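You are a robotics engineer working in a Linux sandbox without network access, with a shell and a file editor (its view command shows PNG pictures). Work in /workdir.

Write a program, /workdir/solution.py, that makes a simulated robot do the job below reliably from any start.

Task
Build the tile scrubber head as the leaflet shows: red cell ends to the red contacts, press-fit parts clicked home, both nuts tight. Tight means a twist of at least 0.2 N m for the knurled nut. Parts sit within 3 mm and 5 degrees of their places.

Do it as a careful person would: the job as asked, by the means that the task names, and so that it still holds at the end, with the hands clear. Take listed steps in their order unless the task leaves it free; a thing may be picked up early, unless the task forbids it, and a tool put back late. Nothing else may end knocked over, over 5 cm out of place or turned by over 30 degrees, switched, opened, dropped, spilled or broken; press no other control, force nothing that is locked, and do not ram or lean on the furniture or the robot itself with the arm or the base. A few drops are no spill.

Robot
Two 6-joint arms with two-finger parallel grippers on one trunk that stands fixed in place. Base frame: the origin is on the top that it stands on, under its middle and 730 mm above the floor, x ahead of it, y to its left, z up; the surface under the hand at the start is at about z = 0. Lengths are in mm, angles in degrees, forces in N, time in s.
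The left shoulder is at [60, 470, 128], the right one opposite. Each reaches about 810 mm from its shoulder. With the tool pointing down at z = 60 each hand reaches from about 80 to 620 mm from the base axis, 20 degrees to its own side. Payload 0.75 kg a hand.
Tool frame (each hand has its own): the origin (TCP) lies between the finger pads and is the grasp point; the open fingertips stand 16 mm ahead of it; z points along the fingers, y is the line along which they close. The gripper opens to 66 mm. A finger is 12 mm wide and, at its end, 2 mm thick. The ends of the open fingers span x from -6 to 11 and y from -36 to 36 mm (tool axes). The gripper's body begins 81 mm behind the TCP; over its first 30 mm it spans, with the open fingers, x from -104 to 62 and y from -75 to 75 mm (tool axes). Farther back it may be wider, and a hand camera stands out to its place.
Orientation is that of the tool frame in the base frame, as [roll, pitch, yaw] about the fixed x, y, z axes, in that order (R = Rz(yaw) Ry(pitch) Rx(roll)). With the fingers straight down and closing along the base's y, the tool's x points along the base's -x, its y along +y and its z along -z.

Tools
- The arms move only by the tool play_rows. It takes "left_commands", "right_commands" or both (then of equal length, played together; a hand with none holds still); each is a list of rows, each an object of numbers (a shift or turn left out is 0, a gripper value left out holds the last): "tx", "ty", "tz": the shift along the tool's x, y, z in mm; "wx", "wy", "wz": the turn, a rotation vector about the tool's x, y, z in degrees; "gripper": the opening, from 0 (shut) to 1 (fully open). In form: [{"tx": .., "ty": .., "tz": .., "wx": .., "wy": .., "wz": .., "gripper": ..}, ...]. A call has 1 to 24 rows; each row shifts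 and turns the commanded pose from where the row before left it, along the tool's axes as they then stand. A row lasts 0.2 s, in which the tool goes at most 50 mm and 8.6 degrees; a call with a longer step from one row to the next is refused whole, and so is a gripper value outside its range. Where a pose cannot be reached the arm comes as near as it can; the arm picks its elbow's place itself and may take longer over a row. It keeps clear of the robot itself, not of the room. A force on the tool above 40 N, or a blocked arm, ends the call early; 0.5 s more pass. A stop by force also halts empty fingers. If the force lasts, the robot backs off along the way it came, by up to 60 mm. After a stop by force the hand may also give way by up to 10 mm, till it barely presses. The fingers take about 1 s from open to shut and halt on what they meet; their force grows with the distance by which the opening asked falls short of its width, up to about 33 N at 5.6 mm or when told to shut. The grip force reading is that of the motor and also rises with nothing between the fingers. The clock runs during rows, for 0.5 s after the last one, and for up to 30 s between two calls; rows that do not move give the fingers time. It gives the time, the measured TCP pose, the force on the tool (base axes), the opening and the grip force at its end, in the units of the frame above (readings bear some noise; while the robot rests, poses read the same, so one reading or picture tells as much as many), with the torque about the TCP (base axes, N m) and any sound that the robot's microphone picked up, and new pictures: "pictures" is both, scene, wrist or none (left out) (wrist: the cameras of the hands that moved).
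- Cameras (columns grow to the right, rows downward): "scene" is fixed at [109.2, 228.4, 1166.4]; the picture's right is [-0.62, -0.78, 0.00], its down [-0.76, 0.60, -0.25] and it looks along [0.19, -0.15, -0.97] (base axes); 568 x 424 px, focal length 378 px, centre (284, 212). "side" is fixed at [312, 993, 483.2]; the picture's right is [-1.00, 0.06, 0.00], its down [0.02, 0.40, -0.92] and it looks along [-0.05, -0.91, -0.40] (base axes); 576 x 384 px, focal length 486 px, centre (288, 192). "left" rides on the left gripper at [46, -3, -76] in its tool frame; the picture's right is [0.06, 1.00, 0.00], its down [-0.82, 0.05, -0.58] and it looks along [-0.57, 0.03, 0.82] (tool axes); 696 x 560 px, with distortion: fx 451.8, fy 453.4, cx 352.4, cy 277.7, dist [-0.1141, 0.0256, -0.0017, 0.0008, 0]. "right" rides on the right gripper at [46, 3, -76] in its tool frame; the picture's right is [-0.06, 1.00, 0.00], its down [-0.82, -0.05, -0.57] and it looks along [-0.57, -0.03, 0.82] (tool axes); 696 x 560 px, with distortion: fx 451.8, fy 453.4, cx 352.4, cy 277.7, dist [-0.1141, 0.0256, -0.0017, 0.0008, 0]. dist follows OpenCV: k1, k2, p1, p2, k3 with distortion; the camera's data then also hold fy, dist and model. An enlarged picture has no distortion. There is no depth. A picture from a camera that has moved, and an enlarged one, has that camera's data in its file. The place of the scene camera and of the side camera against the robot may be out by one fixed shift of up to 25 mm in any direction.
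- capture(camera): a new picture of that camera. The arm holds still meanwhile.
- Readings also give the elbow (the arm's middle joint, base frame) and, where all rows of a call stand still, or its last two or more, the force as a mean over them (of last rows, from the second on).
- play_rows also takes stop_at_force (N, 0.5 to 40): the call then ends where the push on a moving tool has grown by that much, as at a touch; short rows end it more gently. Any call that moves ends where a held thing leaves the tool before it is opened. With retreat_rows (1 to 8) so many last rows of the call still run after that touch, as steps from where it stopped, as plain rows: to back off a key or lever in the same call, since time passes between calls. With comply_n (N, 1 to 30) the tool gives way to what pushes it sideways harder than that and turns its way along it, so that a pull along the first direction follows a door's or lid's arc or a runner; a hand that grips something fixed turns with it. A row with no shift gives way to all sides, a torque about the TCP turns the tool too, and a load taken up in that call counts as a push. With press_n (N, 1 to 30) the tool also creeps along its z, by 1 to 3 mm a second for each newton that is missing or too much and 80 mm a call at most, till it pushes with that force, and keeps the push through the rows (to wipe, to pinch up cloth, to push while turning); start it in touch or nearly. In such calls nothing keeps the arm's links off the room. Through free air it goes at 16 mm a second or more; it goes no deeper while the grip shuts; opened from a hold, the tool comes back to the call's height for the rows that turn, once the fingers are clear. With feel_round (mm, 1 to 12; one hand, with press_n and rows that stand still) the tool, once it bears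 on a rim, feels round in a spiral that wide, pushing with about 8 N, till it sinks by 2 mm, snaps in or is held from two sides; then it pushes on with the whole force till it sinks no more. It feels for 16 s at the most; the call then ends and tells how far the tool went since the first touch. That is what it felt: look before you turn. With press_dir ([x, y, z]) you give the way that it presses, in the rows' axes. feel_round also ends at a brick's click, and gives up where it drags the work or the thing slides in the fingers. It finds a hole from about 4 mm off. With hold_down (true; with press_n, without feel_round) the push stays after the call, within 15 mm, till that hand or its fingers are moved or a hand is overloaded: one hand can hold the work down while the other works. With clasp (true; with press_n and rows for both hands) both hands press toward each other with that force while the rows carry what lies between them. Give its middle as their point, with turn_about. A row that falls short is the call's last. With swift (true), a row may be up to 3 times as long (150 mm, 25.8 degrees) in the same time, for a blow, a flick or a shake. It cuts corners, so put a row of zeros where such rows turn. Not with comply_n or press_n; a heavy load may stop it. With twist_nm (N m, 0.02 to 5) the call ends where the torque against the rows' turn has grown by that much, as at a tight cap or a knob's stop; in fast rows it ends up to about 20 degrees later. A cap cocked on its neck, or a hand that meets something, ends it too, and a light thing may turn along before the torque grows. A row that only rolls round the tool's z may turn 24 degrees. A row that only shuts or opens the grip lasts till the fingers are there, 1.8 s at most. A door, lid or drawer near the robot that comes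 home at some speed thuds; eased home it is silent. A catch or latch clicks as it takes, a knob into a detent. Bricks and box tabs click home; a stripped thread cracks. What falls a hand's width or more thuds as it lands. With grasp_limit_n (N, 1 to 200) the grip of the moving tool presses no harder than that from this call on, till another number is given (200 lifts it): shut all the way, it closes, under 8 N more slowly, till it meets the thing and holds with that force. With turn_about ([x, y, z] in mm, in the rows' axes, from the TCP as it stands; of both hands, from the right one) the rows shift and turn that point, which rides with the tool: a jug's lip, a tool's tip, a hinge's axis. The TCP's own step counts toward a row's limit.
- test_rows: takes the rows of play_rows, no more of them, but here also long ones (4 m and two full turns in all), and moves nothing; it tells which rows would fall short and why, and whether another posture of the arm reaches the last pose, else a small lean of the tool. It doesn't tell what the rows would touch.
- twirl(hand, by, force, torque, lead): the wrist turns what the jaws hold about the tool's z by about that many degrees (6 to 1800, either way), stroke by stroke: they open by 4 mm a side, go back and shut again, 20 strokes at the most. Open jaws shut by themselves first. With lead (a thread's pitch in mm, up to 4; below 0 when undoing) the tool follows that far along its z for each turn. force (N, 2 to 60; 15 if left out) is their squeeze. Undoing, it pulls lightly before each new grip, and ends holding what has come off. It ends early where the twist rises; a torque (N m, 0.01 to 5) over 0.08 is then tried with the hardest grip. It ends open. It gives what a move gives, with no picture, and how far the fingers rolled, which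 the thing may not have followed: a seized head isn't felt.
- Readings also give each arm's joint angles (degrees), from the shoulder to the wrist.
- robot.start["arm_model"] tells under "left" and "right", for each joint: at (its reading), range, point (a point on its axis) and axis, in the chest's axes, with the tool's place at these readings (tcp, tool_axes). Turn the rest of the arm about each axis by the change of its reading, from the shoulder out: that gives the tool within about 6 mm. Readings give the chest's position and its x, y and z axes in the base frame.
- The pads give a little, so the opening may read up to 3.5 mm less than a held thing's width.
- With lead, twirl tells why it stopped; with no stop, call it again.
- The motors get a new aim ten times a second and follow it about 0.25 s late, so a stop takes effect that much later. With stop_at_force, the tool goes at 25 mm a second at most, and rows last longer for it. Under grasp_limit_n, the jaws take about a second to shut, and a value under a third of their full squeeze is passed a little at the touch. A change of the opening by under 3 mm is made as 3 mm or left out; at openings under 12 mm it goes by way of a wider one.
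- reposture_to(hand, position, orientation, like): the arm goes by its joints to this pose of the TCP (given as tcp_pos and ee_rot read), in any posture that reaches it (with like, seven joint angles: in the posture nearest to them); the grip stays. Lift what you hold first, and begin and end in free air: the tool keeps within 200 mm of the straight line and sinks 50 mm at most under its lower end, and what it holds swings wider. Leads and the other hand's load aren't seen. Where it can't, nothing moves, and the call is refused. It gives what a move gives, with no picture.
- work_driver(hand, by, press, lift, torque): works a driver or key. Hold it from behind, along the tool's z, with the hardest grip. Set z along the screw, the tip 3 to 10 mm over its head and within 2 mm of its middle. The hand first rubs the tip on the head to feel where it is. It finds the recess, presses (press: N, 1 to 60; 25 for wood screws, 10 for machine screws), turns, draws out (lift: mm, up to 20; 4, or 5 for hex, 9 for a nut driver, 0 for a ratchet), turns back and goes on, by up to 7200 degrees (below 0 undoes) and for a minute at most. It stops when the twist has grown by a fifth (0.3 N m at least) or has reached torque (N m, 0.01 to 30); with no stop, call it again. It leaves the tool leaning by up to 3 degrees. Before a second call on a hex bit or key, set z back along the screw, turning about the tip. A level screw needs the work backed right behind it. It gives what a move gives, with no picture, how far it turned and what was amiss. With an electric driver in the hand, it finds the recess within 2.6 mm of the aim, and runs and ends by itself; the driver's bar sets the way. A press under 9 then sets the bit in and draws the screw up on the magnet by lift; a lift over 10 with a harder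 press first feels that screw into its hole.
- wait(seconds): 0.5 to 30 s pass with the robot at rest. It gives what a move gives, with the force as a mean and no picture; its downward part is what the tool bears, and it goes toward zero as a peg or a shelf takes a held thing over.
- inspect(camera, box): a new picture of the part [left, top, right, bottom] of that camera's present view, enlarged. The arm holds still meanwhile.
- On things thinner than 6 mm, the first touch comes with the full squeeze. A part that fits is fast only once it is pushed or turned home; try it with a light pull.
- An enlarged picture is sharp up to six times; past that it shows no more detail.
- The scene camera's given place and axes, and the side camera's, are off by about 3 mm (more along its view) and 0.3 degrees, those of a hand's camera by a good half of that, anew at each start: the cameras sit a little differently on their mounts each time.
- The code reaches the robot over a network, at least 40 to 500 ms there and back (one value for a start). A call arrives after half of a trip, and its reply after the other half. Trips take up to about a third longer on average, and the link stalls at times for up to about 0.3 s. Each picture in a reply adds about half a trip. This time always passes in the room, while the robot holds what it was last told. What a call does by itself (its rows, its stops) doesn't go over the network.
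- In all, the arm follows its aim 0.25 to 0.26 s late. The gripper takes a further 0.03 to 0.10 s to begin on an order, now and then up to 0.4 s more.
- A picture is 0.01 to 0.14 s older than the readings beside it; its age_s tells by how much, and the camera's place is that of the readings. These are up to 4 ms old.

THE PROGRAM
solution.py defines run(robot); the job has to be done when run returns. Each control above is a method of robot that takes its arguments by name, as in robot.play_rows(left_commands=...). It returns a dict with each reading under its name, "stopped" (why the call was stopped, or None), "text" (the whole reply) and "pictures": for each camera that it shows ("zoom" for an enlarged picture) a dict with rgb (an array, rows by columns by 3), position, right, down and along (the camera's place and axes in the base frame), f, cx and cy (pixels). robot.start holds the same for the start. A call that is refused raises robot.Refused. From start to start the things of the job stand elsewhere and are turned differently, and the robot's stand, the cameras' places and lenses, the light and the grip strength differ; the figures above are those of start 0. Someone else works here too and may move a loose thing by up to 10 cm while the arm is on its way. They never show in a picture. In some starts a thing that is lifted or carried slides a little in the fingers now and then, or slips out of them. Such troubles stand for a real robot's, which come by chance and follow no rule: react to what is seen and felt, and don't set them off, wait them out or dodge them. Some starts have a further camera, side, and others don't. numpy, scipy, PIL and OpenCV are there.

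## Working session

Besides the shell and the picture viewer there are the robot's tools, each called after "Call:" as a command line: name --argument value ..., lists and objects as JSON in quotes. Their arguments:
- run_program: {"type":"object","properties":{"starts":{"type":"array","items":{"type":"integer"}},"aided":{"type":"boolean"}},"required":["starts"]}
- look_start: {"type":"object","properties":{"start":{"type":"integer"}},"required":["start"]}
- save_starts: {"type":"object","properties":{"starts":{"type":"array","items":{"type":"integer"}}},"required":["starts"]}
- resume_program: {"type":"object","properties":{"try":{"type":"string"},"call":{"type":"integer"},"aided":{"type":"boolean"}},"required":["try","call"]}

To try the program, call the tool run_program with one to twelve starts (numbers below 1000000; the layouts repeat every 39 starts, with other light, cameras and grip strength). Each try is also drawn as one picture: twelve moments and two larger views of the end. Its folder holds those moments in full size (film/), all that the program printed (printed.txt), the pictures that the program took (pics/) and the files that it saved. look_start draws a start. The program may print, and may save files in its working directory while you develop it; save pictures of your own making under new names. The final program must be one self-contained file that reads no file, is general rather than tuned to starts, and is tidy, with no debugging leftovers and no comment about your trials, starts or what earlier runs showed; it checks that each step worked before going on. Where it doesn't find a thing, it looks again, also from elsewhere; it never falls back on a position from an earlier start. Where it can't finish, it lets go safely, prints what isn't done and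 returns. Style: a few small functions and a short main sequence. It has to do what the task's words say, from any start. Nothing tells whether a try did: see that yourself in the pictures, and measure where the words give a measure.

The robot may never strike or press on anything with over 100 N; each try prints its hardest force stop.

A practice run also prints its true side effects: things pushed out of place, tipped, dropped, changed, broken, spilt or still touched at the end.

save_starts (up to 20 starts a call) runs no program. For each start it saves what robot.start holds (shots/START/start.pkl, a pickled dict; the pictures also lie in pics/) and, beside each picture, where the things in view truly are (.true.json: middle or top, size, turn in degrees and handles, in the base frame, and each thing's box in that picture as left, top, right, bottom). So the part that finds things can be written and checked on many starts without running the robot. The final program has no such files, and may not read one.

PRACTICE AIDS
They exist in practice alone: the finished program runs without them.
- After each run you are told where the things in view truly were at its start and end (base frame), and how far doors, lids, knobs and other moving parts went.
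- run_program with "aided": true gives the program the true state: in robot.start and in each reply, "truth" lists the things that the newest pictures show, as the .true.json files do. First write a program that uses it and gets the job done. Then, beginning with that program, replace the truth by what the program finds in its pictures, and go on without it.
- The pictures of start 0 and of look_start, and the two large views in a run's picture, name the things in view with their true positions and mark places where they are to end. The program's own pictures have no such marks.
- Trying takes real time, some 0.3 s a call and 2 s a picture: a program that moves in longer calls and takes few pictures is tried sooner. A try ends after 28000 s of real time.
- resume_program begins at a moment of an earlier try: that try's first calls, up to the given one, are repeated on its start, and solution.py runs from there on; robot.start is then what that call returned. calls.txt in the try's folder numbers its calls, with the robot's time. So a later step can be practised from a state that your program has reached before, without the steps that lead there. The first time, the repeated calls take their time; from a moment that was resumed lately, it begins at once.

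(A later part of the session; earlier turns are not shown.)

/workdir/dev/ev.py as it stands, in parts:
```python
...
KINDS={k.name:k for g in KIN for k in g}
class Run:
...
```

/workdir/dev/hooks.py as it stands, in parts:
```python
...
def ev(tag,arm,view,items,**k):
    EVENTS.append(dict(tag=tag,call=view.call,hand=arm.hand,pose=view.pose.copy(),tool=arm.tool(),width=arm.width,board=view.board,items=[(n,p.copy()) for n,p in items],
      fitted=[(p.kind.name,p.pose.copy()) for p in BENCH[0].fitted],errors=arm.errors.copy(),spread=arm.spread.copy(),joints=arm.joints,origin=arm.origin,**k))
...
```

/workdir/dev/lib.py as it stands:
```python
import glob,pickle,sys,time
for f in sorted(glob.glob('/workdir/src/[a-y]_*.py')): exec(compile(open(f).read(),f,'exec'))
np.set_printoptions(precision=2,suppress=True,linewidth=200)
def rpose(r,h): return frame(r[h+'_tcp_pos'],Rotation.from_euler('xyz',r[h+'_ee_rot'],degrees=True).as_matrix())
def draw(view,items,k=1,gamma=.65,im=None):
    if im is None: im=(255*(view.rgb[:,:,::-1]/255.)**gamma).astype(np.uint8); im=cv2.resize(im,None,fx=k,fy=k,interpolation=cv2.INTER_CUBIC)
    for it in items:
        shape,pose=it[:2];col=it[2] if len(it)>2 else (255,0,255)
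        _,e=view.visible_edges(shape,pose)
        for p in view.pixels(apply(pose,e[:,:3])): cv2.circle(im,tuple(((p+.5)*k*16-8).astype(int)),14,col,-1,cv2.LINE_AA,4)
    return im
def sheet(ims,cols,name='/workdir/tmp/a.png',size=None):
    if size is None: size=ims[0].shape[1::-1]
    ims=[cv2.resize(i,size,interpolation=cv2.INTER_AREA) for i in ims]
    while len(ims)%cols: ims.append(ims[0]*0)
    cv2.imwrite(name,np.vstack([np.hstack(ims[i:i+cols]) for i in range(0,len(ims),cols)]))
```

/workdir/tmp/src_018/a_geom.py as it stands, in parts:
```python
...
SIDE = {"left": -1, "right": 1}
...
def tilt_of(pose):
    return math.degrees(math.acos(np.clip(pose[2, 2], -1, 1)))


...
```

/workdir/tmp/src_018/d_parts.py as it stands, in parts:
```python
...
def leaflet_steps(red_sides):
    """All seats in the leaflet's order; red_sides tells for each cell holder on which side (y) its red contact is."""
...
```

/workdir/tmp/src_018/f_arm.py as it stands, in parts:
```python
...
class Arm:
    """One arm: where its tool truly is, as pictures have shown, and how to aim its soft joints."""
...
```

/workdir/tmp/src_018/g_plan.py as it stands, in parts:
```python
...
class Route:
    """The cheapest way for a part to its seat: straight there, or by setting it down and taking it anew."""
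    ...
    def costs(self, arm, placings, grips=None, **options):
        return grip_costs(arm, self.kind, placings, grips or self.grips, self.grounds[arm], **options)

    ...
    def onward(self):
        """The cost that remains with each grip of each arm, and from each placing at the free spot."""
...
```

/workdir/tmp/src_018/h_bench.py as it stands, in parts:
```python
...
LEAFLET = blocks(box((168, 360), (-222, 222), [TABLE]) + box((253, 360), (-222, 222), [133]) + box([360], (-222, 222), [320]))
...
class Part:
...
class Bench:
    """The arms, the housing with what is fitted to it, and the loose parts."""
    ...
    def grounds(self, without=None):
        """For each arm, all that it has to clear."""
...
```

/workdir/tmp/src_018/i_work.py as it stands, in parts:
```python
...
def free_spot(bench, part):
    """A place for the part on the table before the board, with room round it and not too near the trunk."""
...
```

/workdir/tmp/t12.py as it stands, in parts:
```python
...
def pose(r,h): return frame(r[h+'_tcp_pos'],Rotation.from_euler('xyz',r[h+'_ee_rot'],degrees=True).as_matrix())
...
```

View /workdir/tmp/a.png

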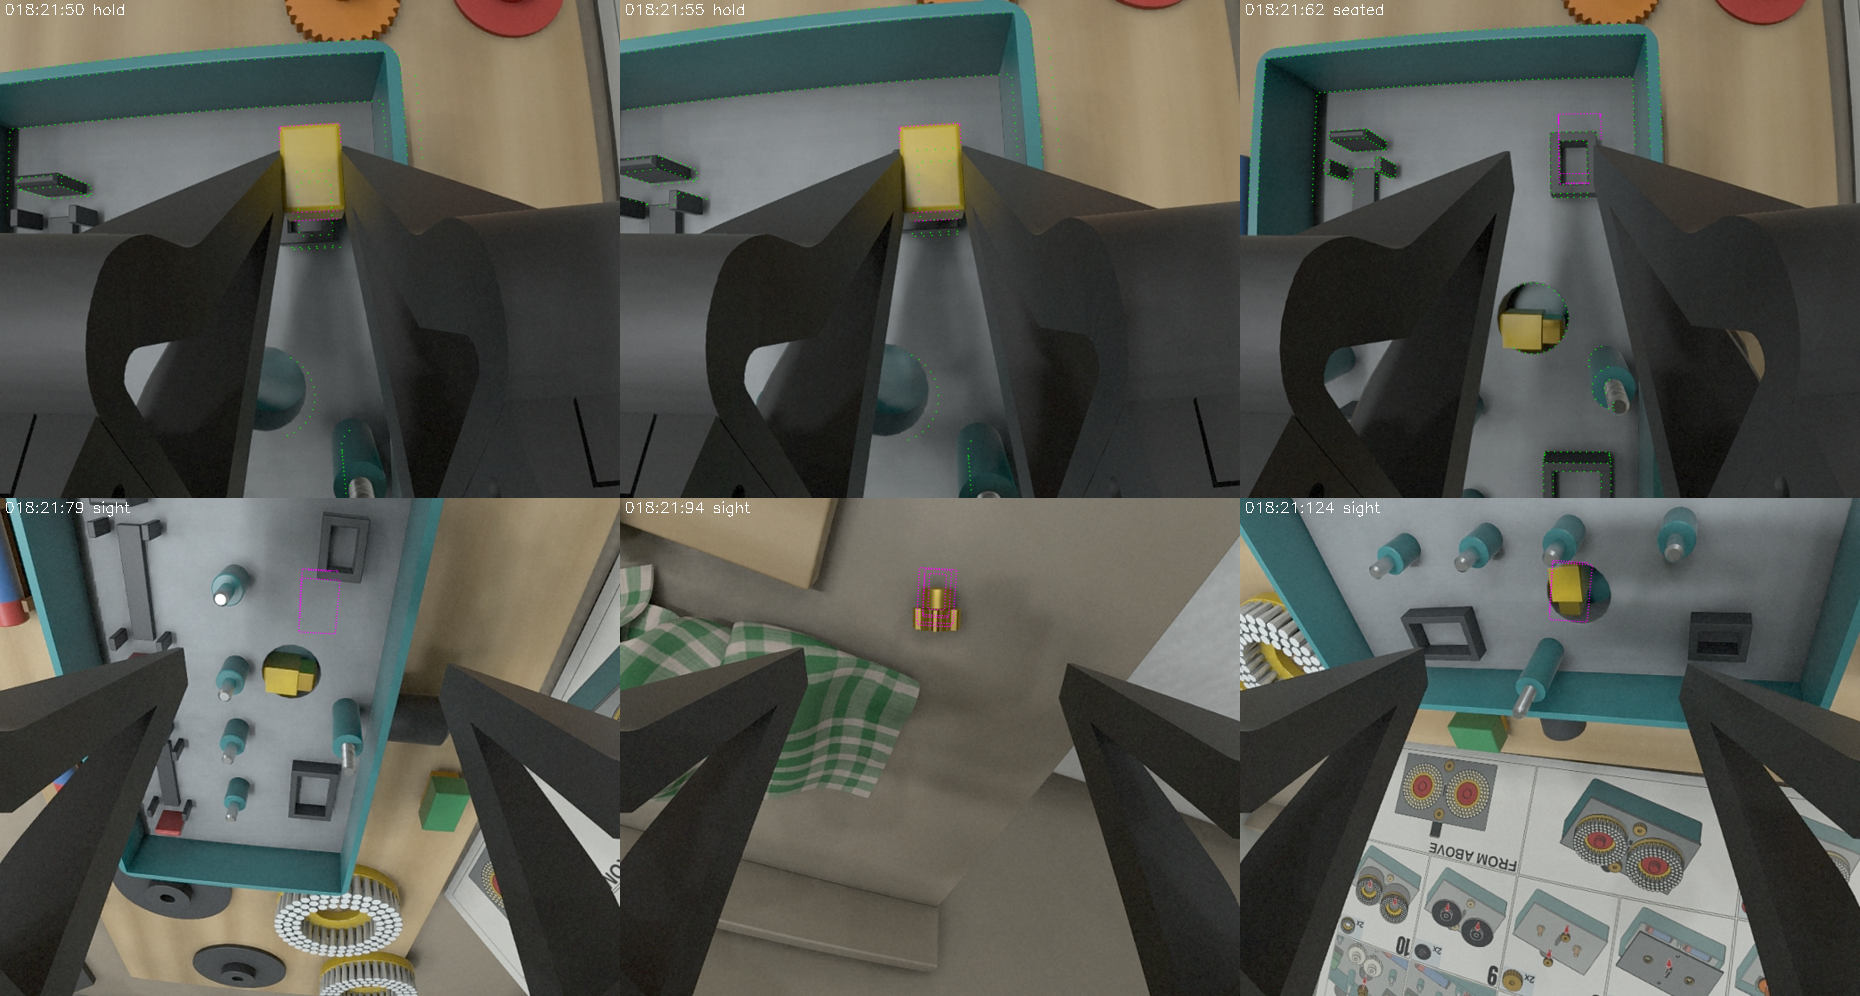

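```bash
cd /workdir && awk '/PART 7/{p=1} p' runs/018_start28/trace.txt | grep -v "register True" | cut -c1-190 | head -14; python3 dev/ev.py 018:28:149,150 full; cat > tmp/t15.py <<'E'
__name__='x'
exec(open('/workdir/dev/ev.py').read())
def world(name,call):
    R=Run(name);e=[e for e in R.events if e['tag']=='sight' and e['call']<=call][-1]
    b=Bench.__new__(Bench);b.arms=[];b.origin=e['origin'];b.loose=[Part(KINDS[n],p) for n,p in e['loose']];b.seats=leaflet_steps([-1,-1])
    for s,(n,p) in zip(b.seats,e['fitted']): s.part=Part(KINDS[n],p)
    b.leaflet=LEAFLET,np.eye(4)
    for h in SIDE:
        a=Arm.__new__(Arm);a.hand=h;a.side=SIDE[h];ee=[x for x in R.events if x['hand']==h and x['call']<=call][-1];a.errors=ee['errors'];a.origin=e['origin'];a.joints=ee['joints'];a.mount=R.mounts[h];a.load=None;a.width=66;b.arms.append(a)
    part=Part(KINDS[e['items'][0][0]],e['items'][0][1]);b.loose.append(part)
    return R,e,b,part
if sys.argv[0].endswith('t15.py'):
    R,e,b,part=world('018:28',150);print(part.middle,tilt_of(part.pose),b.origin)
    seat=b.seats[7];route=Route(seat,b.grounds(part),free_spot(b,part));print('spot',route.spot)
    for a in b.arms:
        c,_=route.costs(a,part.pose[None]);c=c[0];print(a.hand,'pickable',np.isfinite(c).sum(),'final',np.isfinite(route.final[a]).sum(),'onward',np.isfinite(route.onward[0][a]).sum(),'of',len(c))
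    print(route.onward[1].round())
E
python3 tmp/t15.py 2>&1 | tail -12 | cut -c1-200
```

```text
 148  394.2 PART 7 pinion cpu 64
 149  400.7 overlook [  4.4 484.5  -7.1] 190 left
 149  400.7   sight pinion True T m1.01 s0.53 tilt 90 [  5.  488.   -7.1] moved [ 0.5  3.5 -0. ] turned -0 arm [ 0.1  0.1  0.2  0.1 -0.   0. ]
 150  404.6 overlook [  5.  488.   -7.1] 190 left
 150  404.6   sight pinion True T m1.13 s0.54 tilt 89 [  5.2 487.8 -15.8] moved [ 0.3 -0.2 -8.7] turned -1 arm [0. 0. 0. 0. 0. 0.]
 150  404.6 SETBACK in approach no hand can take the part where it lies
 151  409.3   let go 73 w65.4
 167  419.6 survey origin [350.3 -54.5  17. ] missing [] inside [] scene moved [-0.7 -0.5 -0.  -0.   0.  -0. ]
 167  419.6 PART 7 pinion cpu 78
 169  439.5 overlook [  5.1 485.1  -7.1] 190 left
 169  439.5   sight pinion True T m1.04 s0.48 tilt 102 [  5.3 485.6  -9.9] moved [ 0.2  0.5 -2.8] turned 12 arm [0. 0. 0. 0. 0. 0.]
 170  443.1 overlook [  5.3 485.6  -9.9] 190 left
 170  443.1   sight pinion True T m1.42 s0.50 tilt 102 [  5.4 485.5 -11.1] moved [ 0.1 -0.1 -1.2] turned 0 arm [0. 0. 0. 0. 0. 0.]
 170  443.1 SETBACK in approach no hand can take the part where it lies
[  5.23 487.8  -15.82] 89.3242454131233 [350.3  -54.51  17.  ]
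spot [-212.    0.  -17.]
left pickable 0 final 16 onward 20 of 202
right pickable 0 final 20 onward 20 of 202
[10. inf inf inf inf inf inf inf inf inf inf inf inf inf]
```

View /workdir/tmp/a.png

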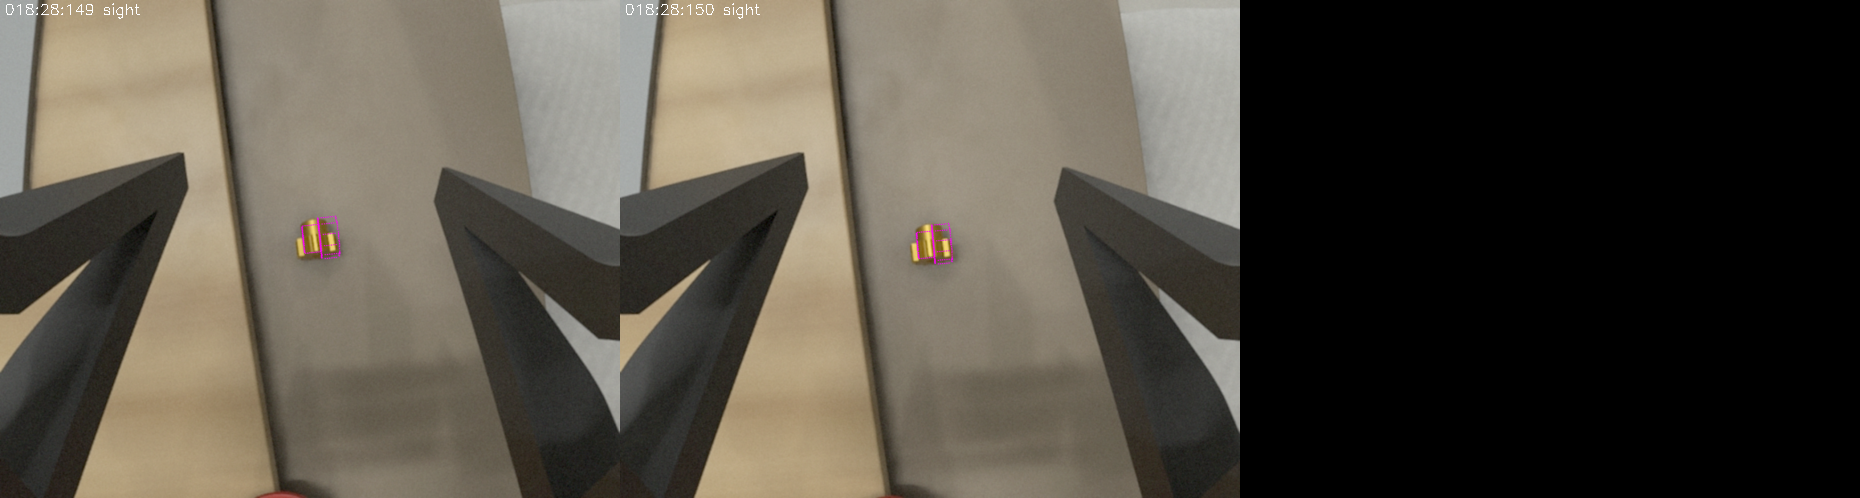

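```bash
cd /workdir && echo == 30; awk '/PART 0/{p=1} /PART 1 /{p=0} p' runs/018_start30/trace.txt | grep -v "register True\|flipped\|  off \|let go\|fingers [1-9]" | cut -c1-165 | head -92
```

```text
== 30
  24   77.8 PART 0 fuse cpu 30
  25   83.1   sight fuse True T m1.34 s0.63 tilt 90 [132.5   6.6   7. ] moved [-2.2  1.5  0.1] turned -0 arm [-0.4 -0.3 -2.3 -0.1  0.2 -0. ]
  27   95.0   sight fuse True T m1.64 s0.61 tilt 90 [133.3   4.4   6.9] moved [ 0.8 -2.2 -0.1] turned 0 arm [-0.2  0.2 -0.9  0.1  0.1  0. ]
  27   95.0  grip left w20 tooltilt 25 q [  47.   53.   46.   -8.   59. -116.]
  28   99.3   sight fuse True  m1.61 s0.64 tilt 84 [133.    4.    6.2] moved [-0.3 -0.3 -0.7] turned -6 arm [0. 0. 0. 0. 0. 0.]
  31  102.8   fingers 0 -> 19.8 tip [133.5   1.4   9.6]
  32  105.3   hold s0.29 e4 slid [0. 0. 0. 0. 0. 0.] at [144.    7.7  24.2] ax [-51.3 -24.7] F [ 4.  -3.3 -5.9] w19.8
  32  105.3 SETBACK in place there is no way to set the part down as it is held
  36  115.6 PART 0 fuse cpu 36
  36  115.6 SETBACK in place there is no way to set the part down as it is held
  42  128.8   hold s0.47 e11 slid [ -1.9   3.2   1.9  -1.8 -19.2  10.5] at [145.5   6.1  15.1] ax [-52.5  -9.8] F [-9.8  8.9  1.3] w19.7
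  56  142.3 survey origin [392.8   4.7  17. ] missing [] inside [] scene moved [-0.2  0.  -0.   0.  -0.   0.3]
  56  142.3 PART 0 fuse cpu 62
  58  181.0   sight fuse True T m1.72 s0.73 tilt 79 [148.4  10.7   6.5] moved [-1.9 -0.3 -0.4] turned -11 arm [0. 0. 0. 0. 0. 0.]
  58  181.0  grip left w20 tooltilt 22 q [  45.   56.   38.   -4.   66. -109.]
  60  193.8   sight fuse True  m1.62 s0.64 tilt 84 [149.5   8.4   4.4] moved [ 1.1 -2.3 -2.1] turned 5 arm [0. 0. 0. 0. 0. 0.]
  63  198.2   stroke from [ 2.5 -4.9 24.5] to [ 1.7 -2.2 20.3] [-1.3 -0.9  0.2]
  64  199.9   stroke from [ 1.7 -2.2 20.3] to [ 2.5 -1.9 20.1] [-1.3 -0.9  0.4]
  65  201.6   stroke from [ 2.5 -1.9 20.1] to [ 2.  -2.2 19.8] [-1.3 -0.6  0.6]
  66  202.8   fingers 0 -> 0.0 tip [139.7  -1.9  20.6]
  66  202.8 SETBACK in pick the fingers missed the part
  81  215.4 survey origin [392.8   4.7  17. ] missing [] inside [] scene moved [-0.5  0.7 -0.   0.  -0.  -0.3]
  81  215.4 PART 0 fuse cpu 90
  84  255.3   sight fuse True T m1.64 s0.73 tilt 92 [150.7   8.7  13.9] moved [-1.5  0.5  7. ] turned 2 arm [0. 0. 0. 0. 0. 0.]
  88  276.6   sight fuse True T m1.92 s0.70 tilt 90 [151.3  12.8   6.8] moved [ 0.6  4.1 -7.1] turned -1 arm [ 0.1  0.3  1.5  0.  -0.1  0. ]
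  88  276.6 SETBACK in approach no hand can take the part where it lies
 104  292.7 survey origin [392.8   4.7  17. ] missing [] inside [] scene moved [ 0.  0. -0.  0. -0.  0.]
 104  292.7 PART 0 fuse cpu 120
 105  324.2   sight fuse True T m1.65 s0.65 tilt 90 [150.3  10.9   7. ] moved [-1.9  2.8  0.1] turned -0 arm [-0.  -0.  -1.3 -0.   0.   0. ]
 108  342.4   sight fuse True T m1.64 s0.73 tilt 90 [149.3   9.3   7. ] moved [-1.  -1.5  0. ] turned 0 arm [-0.7  0.5 -4.4  0.3  0.3 -0. ]
 108  342.4  grip left w26 tooltilt 22 q [ 40.  56.  38.   8.  65. 152.]
 109  347.1   sight fuse True  m1.61 s0.68 tilt 85 [149.4   8.2   6.5] moved [ 0.1 -1.2 -0.5] turned -5 arm [0. 0. 0. 0. 0. 0.]
 112  351.5   stroke from [-0.8  0.7 -3.1] to [-0.2 -1.2 -2. ] [ 0.  -0.  -0.3]
 113  353.6   stroke from [-0.2 -1.2 -2. ] to [ 0.2  0.5 -2.6] [0.3 0.  0. ]
 114  355.5   stroke from [ 0.2  0.5 -2.6] to [ 0.   0.8 -2.1] [ 0.2 -0.   0. ]
 115  356.6   fingers 0 -> 25.1 tip [147.7  10.2   2.2]
 116  359.1   hold s0.67 e37 slid [ 2.1 -0.5  0.7 -1.   4.4  4.4] at [160.3  14.5  22.6] ax [-49.9 -27.8] F [ 7.9 -7.3 -6. ] w25.1
 116  359.1  place STAGE tilt 90 tooltilt 18 q [ 73.  53.  48.  14.  67. 124.]
 117  364.1   hold s0.76 e48 slid [ 0.5 -0.2 -0.7 -0.2  0.1  0.5] at [-204.5 -154.3   -1.8] ax [-49.2  29.4] F [-7.9 27.3 -1.3] w25.1
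 122  382.1   sight fuse True T m1.77 s0.79 tilt 78 [-212.4 -153.1   -7.6] moved [-0.4 -3.1  2.5] turned -12 arm [0. 0. 0. 0. 0. 0.]
 122  382.1  grip right w20 tooltilt 26 q [ 82.  20. 109. -20.  69. -56.]
 123  385.5   sight fuse True  m1.25 s0.80 tilt 83 [-212.  -152.9  -10.6] moved [ 0.3  0.2 -3. ] turned 5 arm [0. 0. 0. 0. 0. 0.]
 126  390.2   stroke from [0.6 0.1 3.3] to [ 1.1 -0.3  3.3] [ 0.1 -0.4 -0.4]
 127  392.1   stroke from [ 1.1 -0.3  3.3] to [ 1.2 -0.1  3.3] [ 0.1 -0.6 -0.4]
 128  394.0   stroke from [ 1.2 -0.1  3.3] to [0.9 0.1 3.3] [ 0.  -0.4 -0.2]
 129  395.1   fingers 0 -> 19.0 tip [-215.2 -146.4  -11.7]
 130  397.6   hold s0.73 e53 slid [ 1.6 -0.3 -0.9  0.8  4.6 -1.6] at [-198.4 -156.8   12.2] ax [-48.4  30.6] F [-0.1 -2.5 -9.3] w19.0
 130  397.6  place STAGE tilt 0 tooltilt 57 q [ 98.  21. 125. -61.  70. 143.]
 132  407.9   hold s0.62 e38 slid [ 0.5 -0.3 -0.3 -0.   0.7 -0.2] at [-213.1 -149.9   -7.2] ax [1.1 0.3] F [0.3 2.1 5. ] w19.0
 136  419.6   sight fuse True T m1.57 s0.83 tilt 0 [-214.1 -146.7   -3.9] moved [-2.1  3.3  0.1] turned 0 arm [-0.2  0.3 -1.6  0.1  0.   0. ]
 136  419.6  grip right w14 tooltilt 38 q [ 74.  34.  85.  -6.  98. -14.]
 137  422.8   sight fuse True  m1.48 s0.82 tilt 0 [-214.  -147.7   -4.1] moved [ 0.  -1.1 -0.3] turned 0 arm [ 0.  -0.2  1.1 -0.1 -0.   0. ]
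 140  427.2   stroke from [ 1.1  1.8 -0.5] to [-0.6  0.1 -0.1] [-0.4  0.2 -0.3]
 141  428.3   fingers 0 -> 12.8 tip [-215.1 -150.2    3.4]
 142  430.7   hold s0.82 e24 slid [ 0.2 -0.1  0.4 -0.6  0.3  0. ] at [-215.2 -148.5    5.3] ax [0.6 0.4] F [-1.7 -3.1 -7.3] w12.8
 142  430.7  place SEAT tooltilt 38 q [ 47.  50.  47.  32.  57. 124.]
 144  439.1   hold s0.86 e28 slid [ 0.4 -0.  -0.6 -0.2  0.1  0.1] at [49.3 79.5 50.2] ax [-1.2 -2. ] F [4.9 5.2 6.3] w12.8
 145  441.5   stroke from [5.  1.1 8.7] to [-1.5 -0.8 -3.5] [-0.   0.2 -0.1]
 145  441.5   hold s0.89 e29 slid [-0.1  0.  -0.1 -0.  -0.2 -0. ] at [43.2 77.6 38. ] ax [-0.2 -0.3] F [-7.5 -9.7  2.5] w12.8
 145  441.5  lined up h 1.6
 146  443.9   dip 9.6 push 2 went [ 0.5 -0.6 -3.1] F [-17.1 -17.6   4.6]
 146  443.9   hold s0.89 e29 slid [ 0.   0.   0.   0.   0.  -0.1] at [43.9 77.2 34.9] ax [-0.1 -0.3] F [-17.1 -17.6   4.6] w12.8
 147  445.9   hold s0.89 e29 slid [-0.  0. -0.  0. -0. -0.] at [44.  78.  32.7] ax [-0.2 -0.5] F [ -8.9 -12.7   9.8] w12.8
 148  447.3   dip 1.0 push 9 went [-0.2 -0.1 -0.9] F [-8.6 -8.   8.1]
 149  448.4   dip 1.0 push 15 went [-0.2 -0.4 -0.6] F [-7.2 -5.5 11.9]
 150  449.5   dip 1.0 push 21 went [-0.2 -0.8 -2. ] F [18.5 22.  20.5]
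 151  450.6 HEARD snap
 151  450.6   dip 1.0 push 27 went [-0.3 -0.4 -2.7] F [18.2 24.4 24.2]
 152  451.6 STOPPED stopped in row 2 (right hand): the force on the tool passed its limit at 40 N (the reading
 152  451.6 SETBACK in let_go stopped in row 2 (right hand): the force on the tool passed its limit at 40 N (the reading
 168  470.2 survey origin [392.8   4.7  17. ] missing [] inside [] scene moved [-0.1 -0.7 -0.   0.  -0.  -0. ]
 168  470.2 PART 0 fuse cpu 152
```

```bash
cd /workdir && echo == 25; awk '/PART 0/{p=1} /PART 2 /{p=0} p' runs/018_start25/trace.txt | grep "sight.* T \|grip\|place\|SETB\|FLIP\|PART\|HEARD" | cut -c1-125 | head -50; echo == 22;  awk '/PART 0/{p=1} /PART 1 /{p=0} p' runs/018_start22/trace.txt | grep "sight.* T \|grip\|place\|SETB\|FLIP\|PART\|HEARD\|fingers 0" | cut -c1-125 | head -30
```

```text
== 25
  25   77.0 PART 0 fuse cpu 34
  26   80.7   sight fuse True T m1.29 s0.72 tilt 84 [ 139.3 -116.7   10.6] moved [-0.4  2.9  3.7] turned -6 arm [0. 0. 0. 0. 
  26   80.7  grip right w20 tooltilt 3 q [ 39.  48.  49.   4.  85. -88.]
  32   91.6  place STAGE tilt 90 tooltilt 5 q [ 74.  22. 101.  11.  58.  76.]
  38  112.3   sight fuse True T m1.48 s0.66 tilt 90 [-213.3  -58.8  -10.1] moved [-1.3  1.2  0. ] turned 0 arm [ 0.2 -0.  -0.
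  38  112.3  grip right w20 tooltilt 0 q [ 77.  22. 101.   5.  58.  82.]
  46  131.3  place STAGE tilt 90 tooltilt 3 q [ 79.  22. 101.   1.  58.  85.]
  51  146.4   sight fuse True T m1.54 s0.66 tilt 90 [-212.7  -58.8  -10.1] moved [-0.7  1.2  0. ] turned 0 arm [ 0.1 -0.1 -0.
  51  146.4  grip right w20 tooltilt 0 q [ 77.  22. 100.   5.  58.  80.]
  58  163.2  place STAGE tilt 90 tooltilt 3 q [ 79.  22. 101.   1.  58.  85.]
  63  178.3   sight fuse True T m1.54 s0.65 tilt 90 [-213.   -58.7  -10.1] moved [-1.   1.3  0. ] turned -0 arm [-0.  -0.1 -0
  63  178.3  grip right w20 tooltilt 0 q [ 77.  22. 100.   5.  58.  81.]
  70  195.4  place STAGE tilt 90 tooltilt 2 q [ 78.  22. 101.   2.  58.  84.]
  75  210.5   sight fuse True T m1.53 s0.65 tilt 90 [-215.   -59.4  -10.1] moved [-3.   0.6  0. ] turned -0 arm [-0.   0.1  0
  75  210.5  grip right w20 tooltilt 0 q [ 78.  22. 101.   5.  58.  81.]
  81  225.7  place STAGE tilt 90 tooltilt 3 q [ 78.  22. 101.   1.  57.  84.]
  84  232.5 SETBACK in bring the part could not be turned the right way up
 102  247.5 PART 0 fuse cpu 71
 103  280.1   sight fuse True T m1.49 s0.67 tilt 90 [-210.9  -58.   -10. ] moved [0.6 1.4 0.1] turned 0 arm [-0.3  1.  -2.8  
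 103  280.1  grip left w20 tooltilt 45 q [  65.   56.   51.   43.   93. -119.]
 109  291.0  place SEAT tooltilt 45 q [ 65.  23. 100. -54.  50. -79.]
 115  304.4 HEARD snap
 116  307.2 PART 1 control module cpu 74
 118  315.1   sight control module True T m1.24 s0.76 tilt 0 [130.1 -68.3  13. ] moved [ 0.2  1.5 -0.1] turned -1 arm [ 0.1  
 118  315.1  grip right w34 tooltilt 0 q [  43.   53.   39.    5.   88. -133.]
 124  326.0  place SEAT tooltilt 1 q [50. 39. 60.  4. 81. 54.]
 126  334.1 SETBACK in measure the part has swung in the fingers
 131  347.2 PART 1 control module cpu 77
 131  347.2  place SEAT tooltilt 21 q [  57.   32.   76.  -16.   64. -111.]
 132  351.1 SETBACK in measure the part has swung in the fingers
 152  373.2 PART 1 control module cpu 101
 153  402.2   sight control module True T m1.31 s0.76 tilt 0 [130.5 -67.9  13. ] moved [ 0.7  1.5 -0.2] turned -1 arm [ 0.1 -
 153  402.2  grip right w34 tooltilt 0 q [  43.   53.   39.    5.   88. -135.]
 158  411.6  place SEAT tooltilt 1 q [50. 39. 61.  4. 80. 54.]
 166  429.7 HEARD snap
== 22
  24   81.5 PART 0 fuse cpu 24
  26   91.4   sight fuse True T m1.39 s0.63 tilt 90 [129.9  46.1   7. ] moved [-0.8 -0.1  0.1] turned -0 arm [-0.8  1.  -3.1 
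  26   91.4  grip left w26 tooltilt 23 q [  48.   53.   45.  -20.   69. -122.]
  33  106.9   fingers 0 -> 24.8 tip [133.2  46.    4.5]
  34  109.7  place STAGE tilt 90 tooltilt 22 q [ 73.  55.  45.  15.  68. 131.]
  41  141.0   sight fuse True T m1.26 s0.74 tilt 90 [-211.8 -153.8  -10. ] moved [ 0.2 -3.8  0.1] turned 0 arm [-0.3  0.1 -0.
  41  141.0  grip right w20 tooltilt 38 q [ 91.  24. 109. -36.  69. -47.]
  48  154.7   fingers 0 -> 0.0 tip [-212.5 -155.1    0.6]
  48  154.7 SETBACK in pick the fingers missed the part
  63  168.9 PART 0 fuse cpu 48
  64  198.6   sight fuse True T m1.05 s0.74 tilt 90 [-217.4 -162.8  -10. ] moved [ 0.2 -0.6  0.1] turned -0 arm [-0.  -0.4 -1
  64  198.6  grip right w20 tooltilt 30 q [ 89.  18. 115. -33.  61. -53.]
  71  213.0   fingers 0 -> 18.9 tip [-215.  -163.3  -12.5]
  72  215.8  place STAGE tilt 0 tooltilt 57 q [102.  23. 124. -65.  65. 138.]
  80  246.0   sight fuse True T m1.46 s0.70 tilt 0 [-213.4 -148.3   -4. ] moved [-1.4  1.7 -0. ] turned 0 arm [ 0.4 -0.1  0.5
  80  246.0  grip left w14 tooltilt 15 q [ 78.  55.  41.   2.  71. -12.]
  85  256.4   fingers 0 -> 12.9 tip [-214.  -150.3   -2.2]
  86  259.2  place SEAT tooltilt 14 q [ 42.  34.  70.   9.  68. -48.]
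  94  280.6 HEARD snap
```

```bash
cd /workdir && sed -n '43,400p' src/e_find.py | cut -c1-190; sed -n 76,109p src/d_parts.py | cut -c1-190
```

```text
def grounded(view, kind, poses, terrain=None, level=0.0):
    """The poses, slid along the line of sight till the part touches the terrain, or else the level."""
    poses = poses.copy()
    corners = kind.corners @ poses[:, :3, :3].swapaxes(1, 2)
    sight = poses[:, :3, 3] + poses[:, :3, :3] @ kind.middle - view.pose[:3, 3]
    for _ in range(2):
        points = corners + poses[:, None, :3, 3]
        height = np.clip(terrain.clearance(points) if terrain else points[..., 2].min(axis=1) - level, -40, 40)
        poses[:, :3, 3] -= sight * (height / np.minimum(sight[:, 2], -0.3 * norm(sight)))[:, None]
    return poses


def support(kind, pose, terrain):
    """The height of the terrain under a part's core."""
    middle = apply(pose, kind.middle)
    return -float(terrain.clearance((middle + 0.7 * (apply(pose, kind.skin) - middle)) * (1, 1, 0)))


def matched(kind, pose, like):
    """The same placing of a part, spun about its axis till it is most like another pose."""
    local = pose[:3, :3].T @ like[:3, :3]
    spin = math.degrees(math.atan2(local[1, 0] - local[0, 1], local[0, 0] + local[1, 1]))
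    return pose @ frame(rotation=rz(180 * round(spin / 180) if kind.boxy else spin))


def posed(kind, middle, rotations):
    poses = np.tile(np.eye(4), (len(rotations), 1, 1))
    poses[:, :3, :3], poses[:, :3, 3] = rotations, middle - rotations @ kind.middle
    return poses


def cover(view, kind, like, poses, reach):
    """Shifts each pose by up to reach (mm) to where its outline best covers the part's colours; gives covers and poses."""
    middle = apply(poses[0], kind.middle)
    scale, inner = view.scale_at(middle), 24
    outer = inner + math.ceil(16 * reach / kind.radius)
    half = round(outer / 16 * kind.radius * scale)
    zoom, centre = outer / half, view.pixels(middle).round()
    crop = cv2.warpAffine(like, np.c_[np.eye(2), half - centre], (2 * half, 2 * half), flags=cv2.INTER_NEAREST)
    patch = cv2.resize(crop, (2 * outer, 2 * outer), interpolation=cv2.INTER_AREA)
    outlines = [(view.pixels(solid @ poses[:, :3, :3].swapaxes(1, 2) + poses[:, None, :3, 3]) - centre + 0.5) * zoom + inner - 0.5
                for solid in kind.rough.solids]
    covers, poses = np.zeros(len(poses)), poses.copy()
    for index, pose in enumerate(poses):
        template = np.zeros((2 * inner, 2 * inner), np.float32)
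        for outline in outlines:
            fill(template, outline[index], 1)
        _, best, _, place = cv2.minMaxLoc(cv2.matchTemplate(patch, template, cv2.TM_CCORR))
        covers[index] = best / (math.pi * 16 ** 2)
        pose[:3, 3] += view.pose[:3, :2] @ (np.array(place) + inner - outer) / zoom / scale
    return covers, poses


def polish(view, kind, pose, stiffness):
    """The fit of a part's full shape, teeth and all, from a pose that is nearly right."""
    if kind is CELL:
        pose = max(pose, kind.flipped(pose), key=lambda way: view.colour_at(apply(way, RED_END), "red"))
    reaches = np.maximum(view.scale_at(pose[:3, 3]) * np.array([1.2, 0.8, 0.6, 0.5, 0.4]), 2)
    starts = [pose @ frame(rotation=rz(90 * k / kind.teeth)) for k in range(4)] if kind.teeth else [pose]
    best = max((refine(view, kind.shape, start, start, stiffness, reaches[:2]) for start in starts), key=lambda fit: fit.evidence)
    return refine(view, kind.shape, best.pose, best.pose, stiffness, reaches[2:])


def rated(view, kind, like, fits):
    """The fits, the best first; their merit joins what the edges and the colours tell."""
    covers, _ = cover(view, kind, like, np.array([fit.pose for fit in fits]), 1.0)
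    for fit, share in zip(fits, covers):
        fit.merit = fit.evidence / (2 * math.pi * kind.radius) + share + fit.score
    return sorted(fits, key=lambda fit: -fit.merit)


def track(view, kind, like, poses, reach, stiffness, tries=3):
    """The best fit of a part within reach (mm) of one of these poses, led by its edges."""
    scale = view.scale_at(apply(poses[0], kind.middle))
    stride, count = 2 + (scale > 2) + (reach * scale > 45), math.ceil(tries / len(poses))
    places = [(score, shifted(pose, view.pose[:3, :2] @ shift / scale))
              for pose in poses for score, shift in best_shifts(view, kind.rough, pose, int(reach * scale), stride, count)]
    starts = [poses[0], *(pose for _, pose in sorted(places, key=lambda place: -place[0])[:tries])]
    reaches, unlike = np.maximum(min(kind.radius, 30) * scale * np.array([0.16, 0.11, 0.08]), 2.5), []
    for fit in rated(view, kind, like, [refine(view, kind.rough, pose, pose, stiffness, reaches) for pose in starts]):
        if all(norm(gap(other, matched(kind, fit.pose, other)) / (2, 2, 4, 8, 8, 8)) > 1 for other in unlike):
            unlike.append(fit.pose)
    return rated(view, kind, like, [polish(view, kind, pose, stiffness) for pose in unlike[:5]])[0]


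def search(view, kind, like, poses, reach, stiffness, tries):
    """The best fit of a part within reach (mm) of one of these poses, led first by its colours."""
    covers, poses = cover(view, kind, like, poses, reach)
    return track(view, kind, like, poses[np.argsort(-covers)[:8 * tries]], 2 + 0.12 * kind.radius, stiffness, tries)


def seeds(view, kind, like, scale):
    """Pixels where the part's colours gather in a sharp spot of its size, the clearest first."""
    step = max(1, int(kind.radius * scale / 6))
    own, sharp = (cv2.resize(layer, None, fx=1 / step, fy=1 / step, interpolation=cv2.INTER_AREA) for layer in (like.clip(0), view.sharp))
    sigma = 0.45 * kind.radius * scale / step
    spots = cv2.GaussianBlur(own, (0, 0), sigma) - cv2.GaussianBlur(own, (0, 0), 2.2 * sigma)
    y, x = np.nonzero((spots == cv2.dilate(spots, np.ones((5, 5)))) & (spots > 0.08))
    clearness = spots * np.minimum(cv2.GaussianBlur(sharp, (0, 0), 1.5 * sigma) * kind.radius * scale, 3)
    return (np.c_[x, y][np.argsort(-clearness[y, x])] + 0.5) * step - 0.5


def recognise(view, kind, like, point, terrain, method=search):
    """The best fit of a loose part at a point: in one of its rests, unless it clearly leans."""
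    def fit_of(rotations, tilt, tries, handicap, **ground):
        poses = grounded(view, kind, posed(kind, point, rotations), **ground)
        fit = method(view, kind, like, poses, 0.5 * kind.radius, firmness((6, 6, 3), (tilt, tilt, 10)), tries)
        lowest = apply(fit.pose, kind.corners)
        astray = lowest[:, 2].min() - ground["level"] if "level" in ground else terrain.clearance(lowest)
        fit.merit -= handicap + 0.05 * max(0, abs(astray) - 4 - 0.01 * view.pose[2, 3])
        fit.merit -= 0.35 * ("level" in ground and abs(support(kind, fit.pose, terrain) - ground["level"]) > 2)
        return fit

    levels = terrain.levels(point, kind.radius + 6)
    fits = [fit_of(kind.headings(rest, min(15, 600 / kind.radius)), 0.4, 4, 0.07 * (index > 0), level=level)
            for index, rest in enumerate(kind.rests) for level in levels]
    if kind.radius < 100:
        fits.append(fit_of(kind.attitudes, 10, 14, 0.12 if len(levels) > 1 else 0.35, terrain=terrain))
    return max(fits, key=lambda fit: fit.merit)


def locate(view, kind, terrain, wanted, around, ignored, most=3):
    """Fits of a loose part at those spots of its colours, outside the ignored pixels, for which wanted(point) holds; the best first."""
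    like, fits = np.where(ignored, np.float32(-1), view.likeness(kind.colours)), []
    spots = seeds(view, kind, like, view.scale_at(around))
    for point in filter(wanted, view.on_plane(spots, around[2]) if len(spots) else []):
        explained = any(fit.merit > 0.9 and norm(apply(fit.pose, kind.middle) - point) < 1.1 * kind.radius for fit in fits)
        if len(fits) < most and not explained:
            fits.append(recognise(view, kind, like, point, terrain))
    return sorted(fits, key=lambda fit: -fit.merit)


def resting(kind, pose, terrain):
    """The pose as it is if the part lies flat in one of its rests, or None if it leans."""
    up, middle = pose[2, :3], apply(pose, kind.middle)
    for rest in kind.rests:
        across = rest[2, :2] * np.sign(rest[2, :2] @ up[:2]) if kind.boxy else unit(up[:2]) * norm(rest[2, :2])
        own = np.r_[across, rest[2, 2]]
        if own @ up > math.cos(math.radians(1.5 + 60 / kind.radius)):
            flat = posed(kind, middle, (turn(np.degrees(np.cross(pose[:3, :3] @ own, UP))) @ pose[:3, :3])[None])[0]
            drop = support(kind, flat, terrain) - apply(flat, kind.corners)[:, 2].min()
            return shifted(flat, drop * UP) if abs(drop) < 7 else None
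        found += [rz(360 * k / count) @ ry(tilt) @ rz(spin) for k in range(count) for spin in spins]
    return np.array(found)


# A stretch, from low to high along the z of its pose in the part, that fingers can hold from both sides of its y.
Handle = collections.namedtuple("Handle", "width low high cost pose", defaults=(0, np.eye(4)))
CROSSWISE, ENDWISE = frame(rotation=rz(90)), frame(13 * UP, rx(90) @ ry(90))


class Kind:
    """A sort of part. Its rests are the (tilt, spin) in which it can lie on a flat top, the likeliest first."""

    def __init__(self, name, shapes, colours, handles, rests, teeth=0, boxy=False):
        self.name, self.colours, self.handles, self.teeth, self.boxy = name, colours, handles, teeth, boxy
        self.shape, self.rough, self.core = shapes if teeth else [shapes] * 3
        points = np.vstack([self.shape.edges[:, :3], *self.shape.solids])
        self.corners = points[ConvexHull(points, qhull_options="C-0.05").vertices]
        self.middle = np.array([0, 0, points[:, 2].max() / 2])
        self.radius = norm(points - self.middle).max()
        self.skin = np.vstack([self.corners, self.rough.edges[::2, :3]])
        self.spins = np.array([frame(rotation=rz(spin)) for spin in range(0, 360, 180 if boxy else 15)])
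        self.rests = [ry(tilt) @ rz(spin) for tilt, spin in rests]
        self.attitudes = attitudes(135 if rests[0] == LIES else 180 if len(rests) > 1 else 45, 22.5 if boxy else 15, np.arange(8) * 22.5 if boxy else [0])

    def headings(self, rest, step):
        """All the ways, step degrees apart, in which the part can point while it lies in this rest."""
        span = 360 if abs(rest[2, 2]) < 0.99 else 180 if self.boxy else 1
        return np.array([rz(yaw) @ rest for yaw in np.arange(0, span, step)])

    def flipped(self, pose, width=0.0):
        """The pose, turned end for end about the handle that is nearest to this width."""
        handle = min(self.handles, key=lambda handle: abs(handle.width - width))
        return pose @ handle.pose @ frame((handle.low + handle.high) * UP, rx(180)) @ inv(handle.pose)
```

```bash
cd /workdir && grep -n "def refine" -A48 src/c_view.py | cut -c1-190; grep -n "def best_shifts" -A22 src/c_view.py | cut -c1-190; grep -n "class Fit" -A12 src/c_view.py | cut -c1-190; grep -n "def polish" -A12 src/*.py | cut -c1-190 | head -16
```

```text
181:def refine(view, shape, pose, prior, stiffness, reaches=(8, 5, 3, 2, 2)):
182-    """Pulls a pose onto the picture's edges; stiffness is the information matrix of the prior pose."""
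183-    for reach in reaches:
184-        _, edges = view.visible_edges(shape, pose)
185-        if len(edges) < 12:
186-            return Fit(pose)
187-        points, pixels, normals = view.trace(edges, pose)
188-        offsets, strength = view.match(pixels, normals, reach)
189-        pull, step, off = view.pull(points, normals, pose[:3, 3]), np.zeros(6), gap(prior, pose)
190-        for width in (0.6 * reach, 0.4 * reach, 0.3 * reach):
191-            weight = edges[:, 6] * strength / (1 + ((offsets - pull @ step) / width) ** 2) ** 2
192-            information = (pull.T * weight) @ pull / max(1.0, 0.15 * reach ** 2)
193-            drive = (pull.T * weight) @ offsets / max(1.0, 0.15 * reach ** 2)
194-            step = np.linalg.solve(information + stiffness, drive - stiffness @ off)
195-        pose = nudged(pose, step)
196-    agreement = strength * np.exp(-0.5 * ((offsets - pull @ step) / 1.2) ** 2)
197-    cell = max(2.0, shape.spacing * view.scale_at(pose[:3, 3]))
198-    _, index, crowd = np.unique((pixels // cell) @ [1, 4096], return_inverse=True, return_counts=True)
199-    evidence = ((agreement - 0.25) / crowd[index]).sum() * cell / view.scale_at(pose[:3, 3])
200-    return Fit(pose, float(np.average(agreement, weights=edges[:, 6])), evidence, information)
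201-
202-
203-def firmness(shift, angle):
204-    """Information matrix for these standard deviations, in mm and degrees."""
205-    return np.diag(1 / np.r_[np.broadcast_to(shift, 3), np.broadcast_to(angle, 3)].astype(float) ** 2)
206-
207-
208-def best_shifts(view, shape, pose, reach, stride, count=1):
209-    """Scores and pixel shifts of the best places for the shape's edges within reach pixels."""
210-    _, edges = view.visible_edges(shape, pose)
211-    if len(edges) < 12:
212-        return []
213-    edges = edges[::max(1, len(edges) // 150)]
214-    _, pixels, normals = view.trace(edges, pose)
215-    steps = np.arange(-(reach // stride), reach // stride + 1) * stride
216-    shifts = np.stack(np.meshgrid(steps, steps), -1).reshape(-1, 2)
217-    low, high = (pixels.min(axis=0) - reach - 5).clip(0).astype(int), (pixels.max(axis=0) + reach + 6).astype(int)
218-    scores = edges[:, 6] @ view.strength((pixels - low)[:, None] + shifts, normals, view.blurred(stride, low, high)) / edges[:, 6].sum()
219-    table = scores.reshape(len(steps), -1).astype(np.float32)
220-    peaks = np.flatnonzero(table == cv2.dilate(table, np.ones((3, 3))))
221-    return [(scores[i], shifts[i]) for i in peaks[np.argsort(-scores[peaks])][:count]]
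208:def best_shifts(view, shape, pose, reach, stride, count=1):
209-    """Scores and pixel shifts of the best places for the shape's edges within reach pixels."""
210-    _, edges = view.visible_edges(shape, pose)
211-    if len(edges) < 12:
212-        return []
213-    edges = edges[::max(1, len(edges) // 150)]
214-    _, pixels, normals = view.trace(edges, pose)
215-    steps = np.arange(-(reach // stride), reach // stride + 1) * stride
216-    shifts = np.stack(np.meshgrid(steps, steps), -1).reshape(-1, 2)
217-    low, high = (pixels.min(axis=0) - reach - 5).clip(0).astype(int), (pixels.max(axis=0) + reach + 6).astype(int)
218-    scores = edges[:, 6] @ view.strength((pixels - low)[:, None] + shifts, normals, view.blurred(stride, low, high)) / edges[:, 6].sum()
219-    table = scores.reshape(len(steps), -1).astype(np.float32)
220-    peaks = np.flatnonzero(table == cv2.dilate(table, np.ones((3, 3))))
221-    return [(scores[i], shifts[i]) for i in peaks[np.argsort(-scores[peaks])][:count]]
174:class Fit:
175-    """A shape's pose in a picture, the share and the length (mm) of its edges that agree, and their information matrix."""
176-
177-    def __init__(self, pose, score=0.0, evidence=-1e3, information=np.zeros((6, 6))):
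178-        self.pose, self.score, self.evidence, self.information = pose, score, evidence, information
179-
180-
181-def refine(view, shape, pose, prior, stiffness, reaches=(8, 5, 3, 2, 2)):
182-    """Pulls a pose onto the picture's edges; stiffness is the information matrix of the prior pose."""
183-    for reach in reaches:
184-        _, edges = view.visible_edges(shape, pose)
185-        if len(edges) < 12:
186-            return Fit(pose)
src/e_find.py:97:def polish(view, kind, pose, stiffness):
src/e_find.py-98-    """The fit of a part's full shape, teeth and all, from a pose that is nearly right."""
src/e_find.py-99-    if kind is CELL:
src/e_find.py-100-        pose = max(pose, kind.flipped(pose), key=lambda way: view.colour_at(apply(way, RED_END), "red"))
src/e_find.py-101-    reaches = np.maximum(view.scale_at(pose[:3, 3]) * np.array([1.2, 0.8, 0.6, 0.5, 0.4]), 2)
src/e_find.py-102-    starts = [pose @ frame(rotation=rz(90 * k / kind.teeth)) for k in range(4)] if kind.teeth else [pose]
src/e_find.py-103-    best = max((refine(view, kind.shape, start, start, stiffness, reaches[:2]) for start in starts), key=lambda fit: fit.evidence)
src/e_find.py-104-    return refine(view, kind.shape, best.pose, best.pose, stiffness, reaches[2:])
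src/e_find.py-105-
src/e_find.py-106-
src/e_find.py-107-def rated(view, kind, like, fits):
src/e_find.py-108-    """The fits, the best first; their merit joins what the edges and the colours tell."""
src/e_find.py-109-    covers, _ = cover(view, kind, like, np.array([fit.pose for fit in fits]), 1.0)
```

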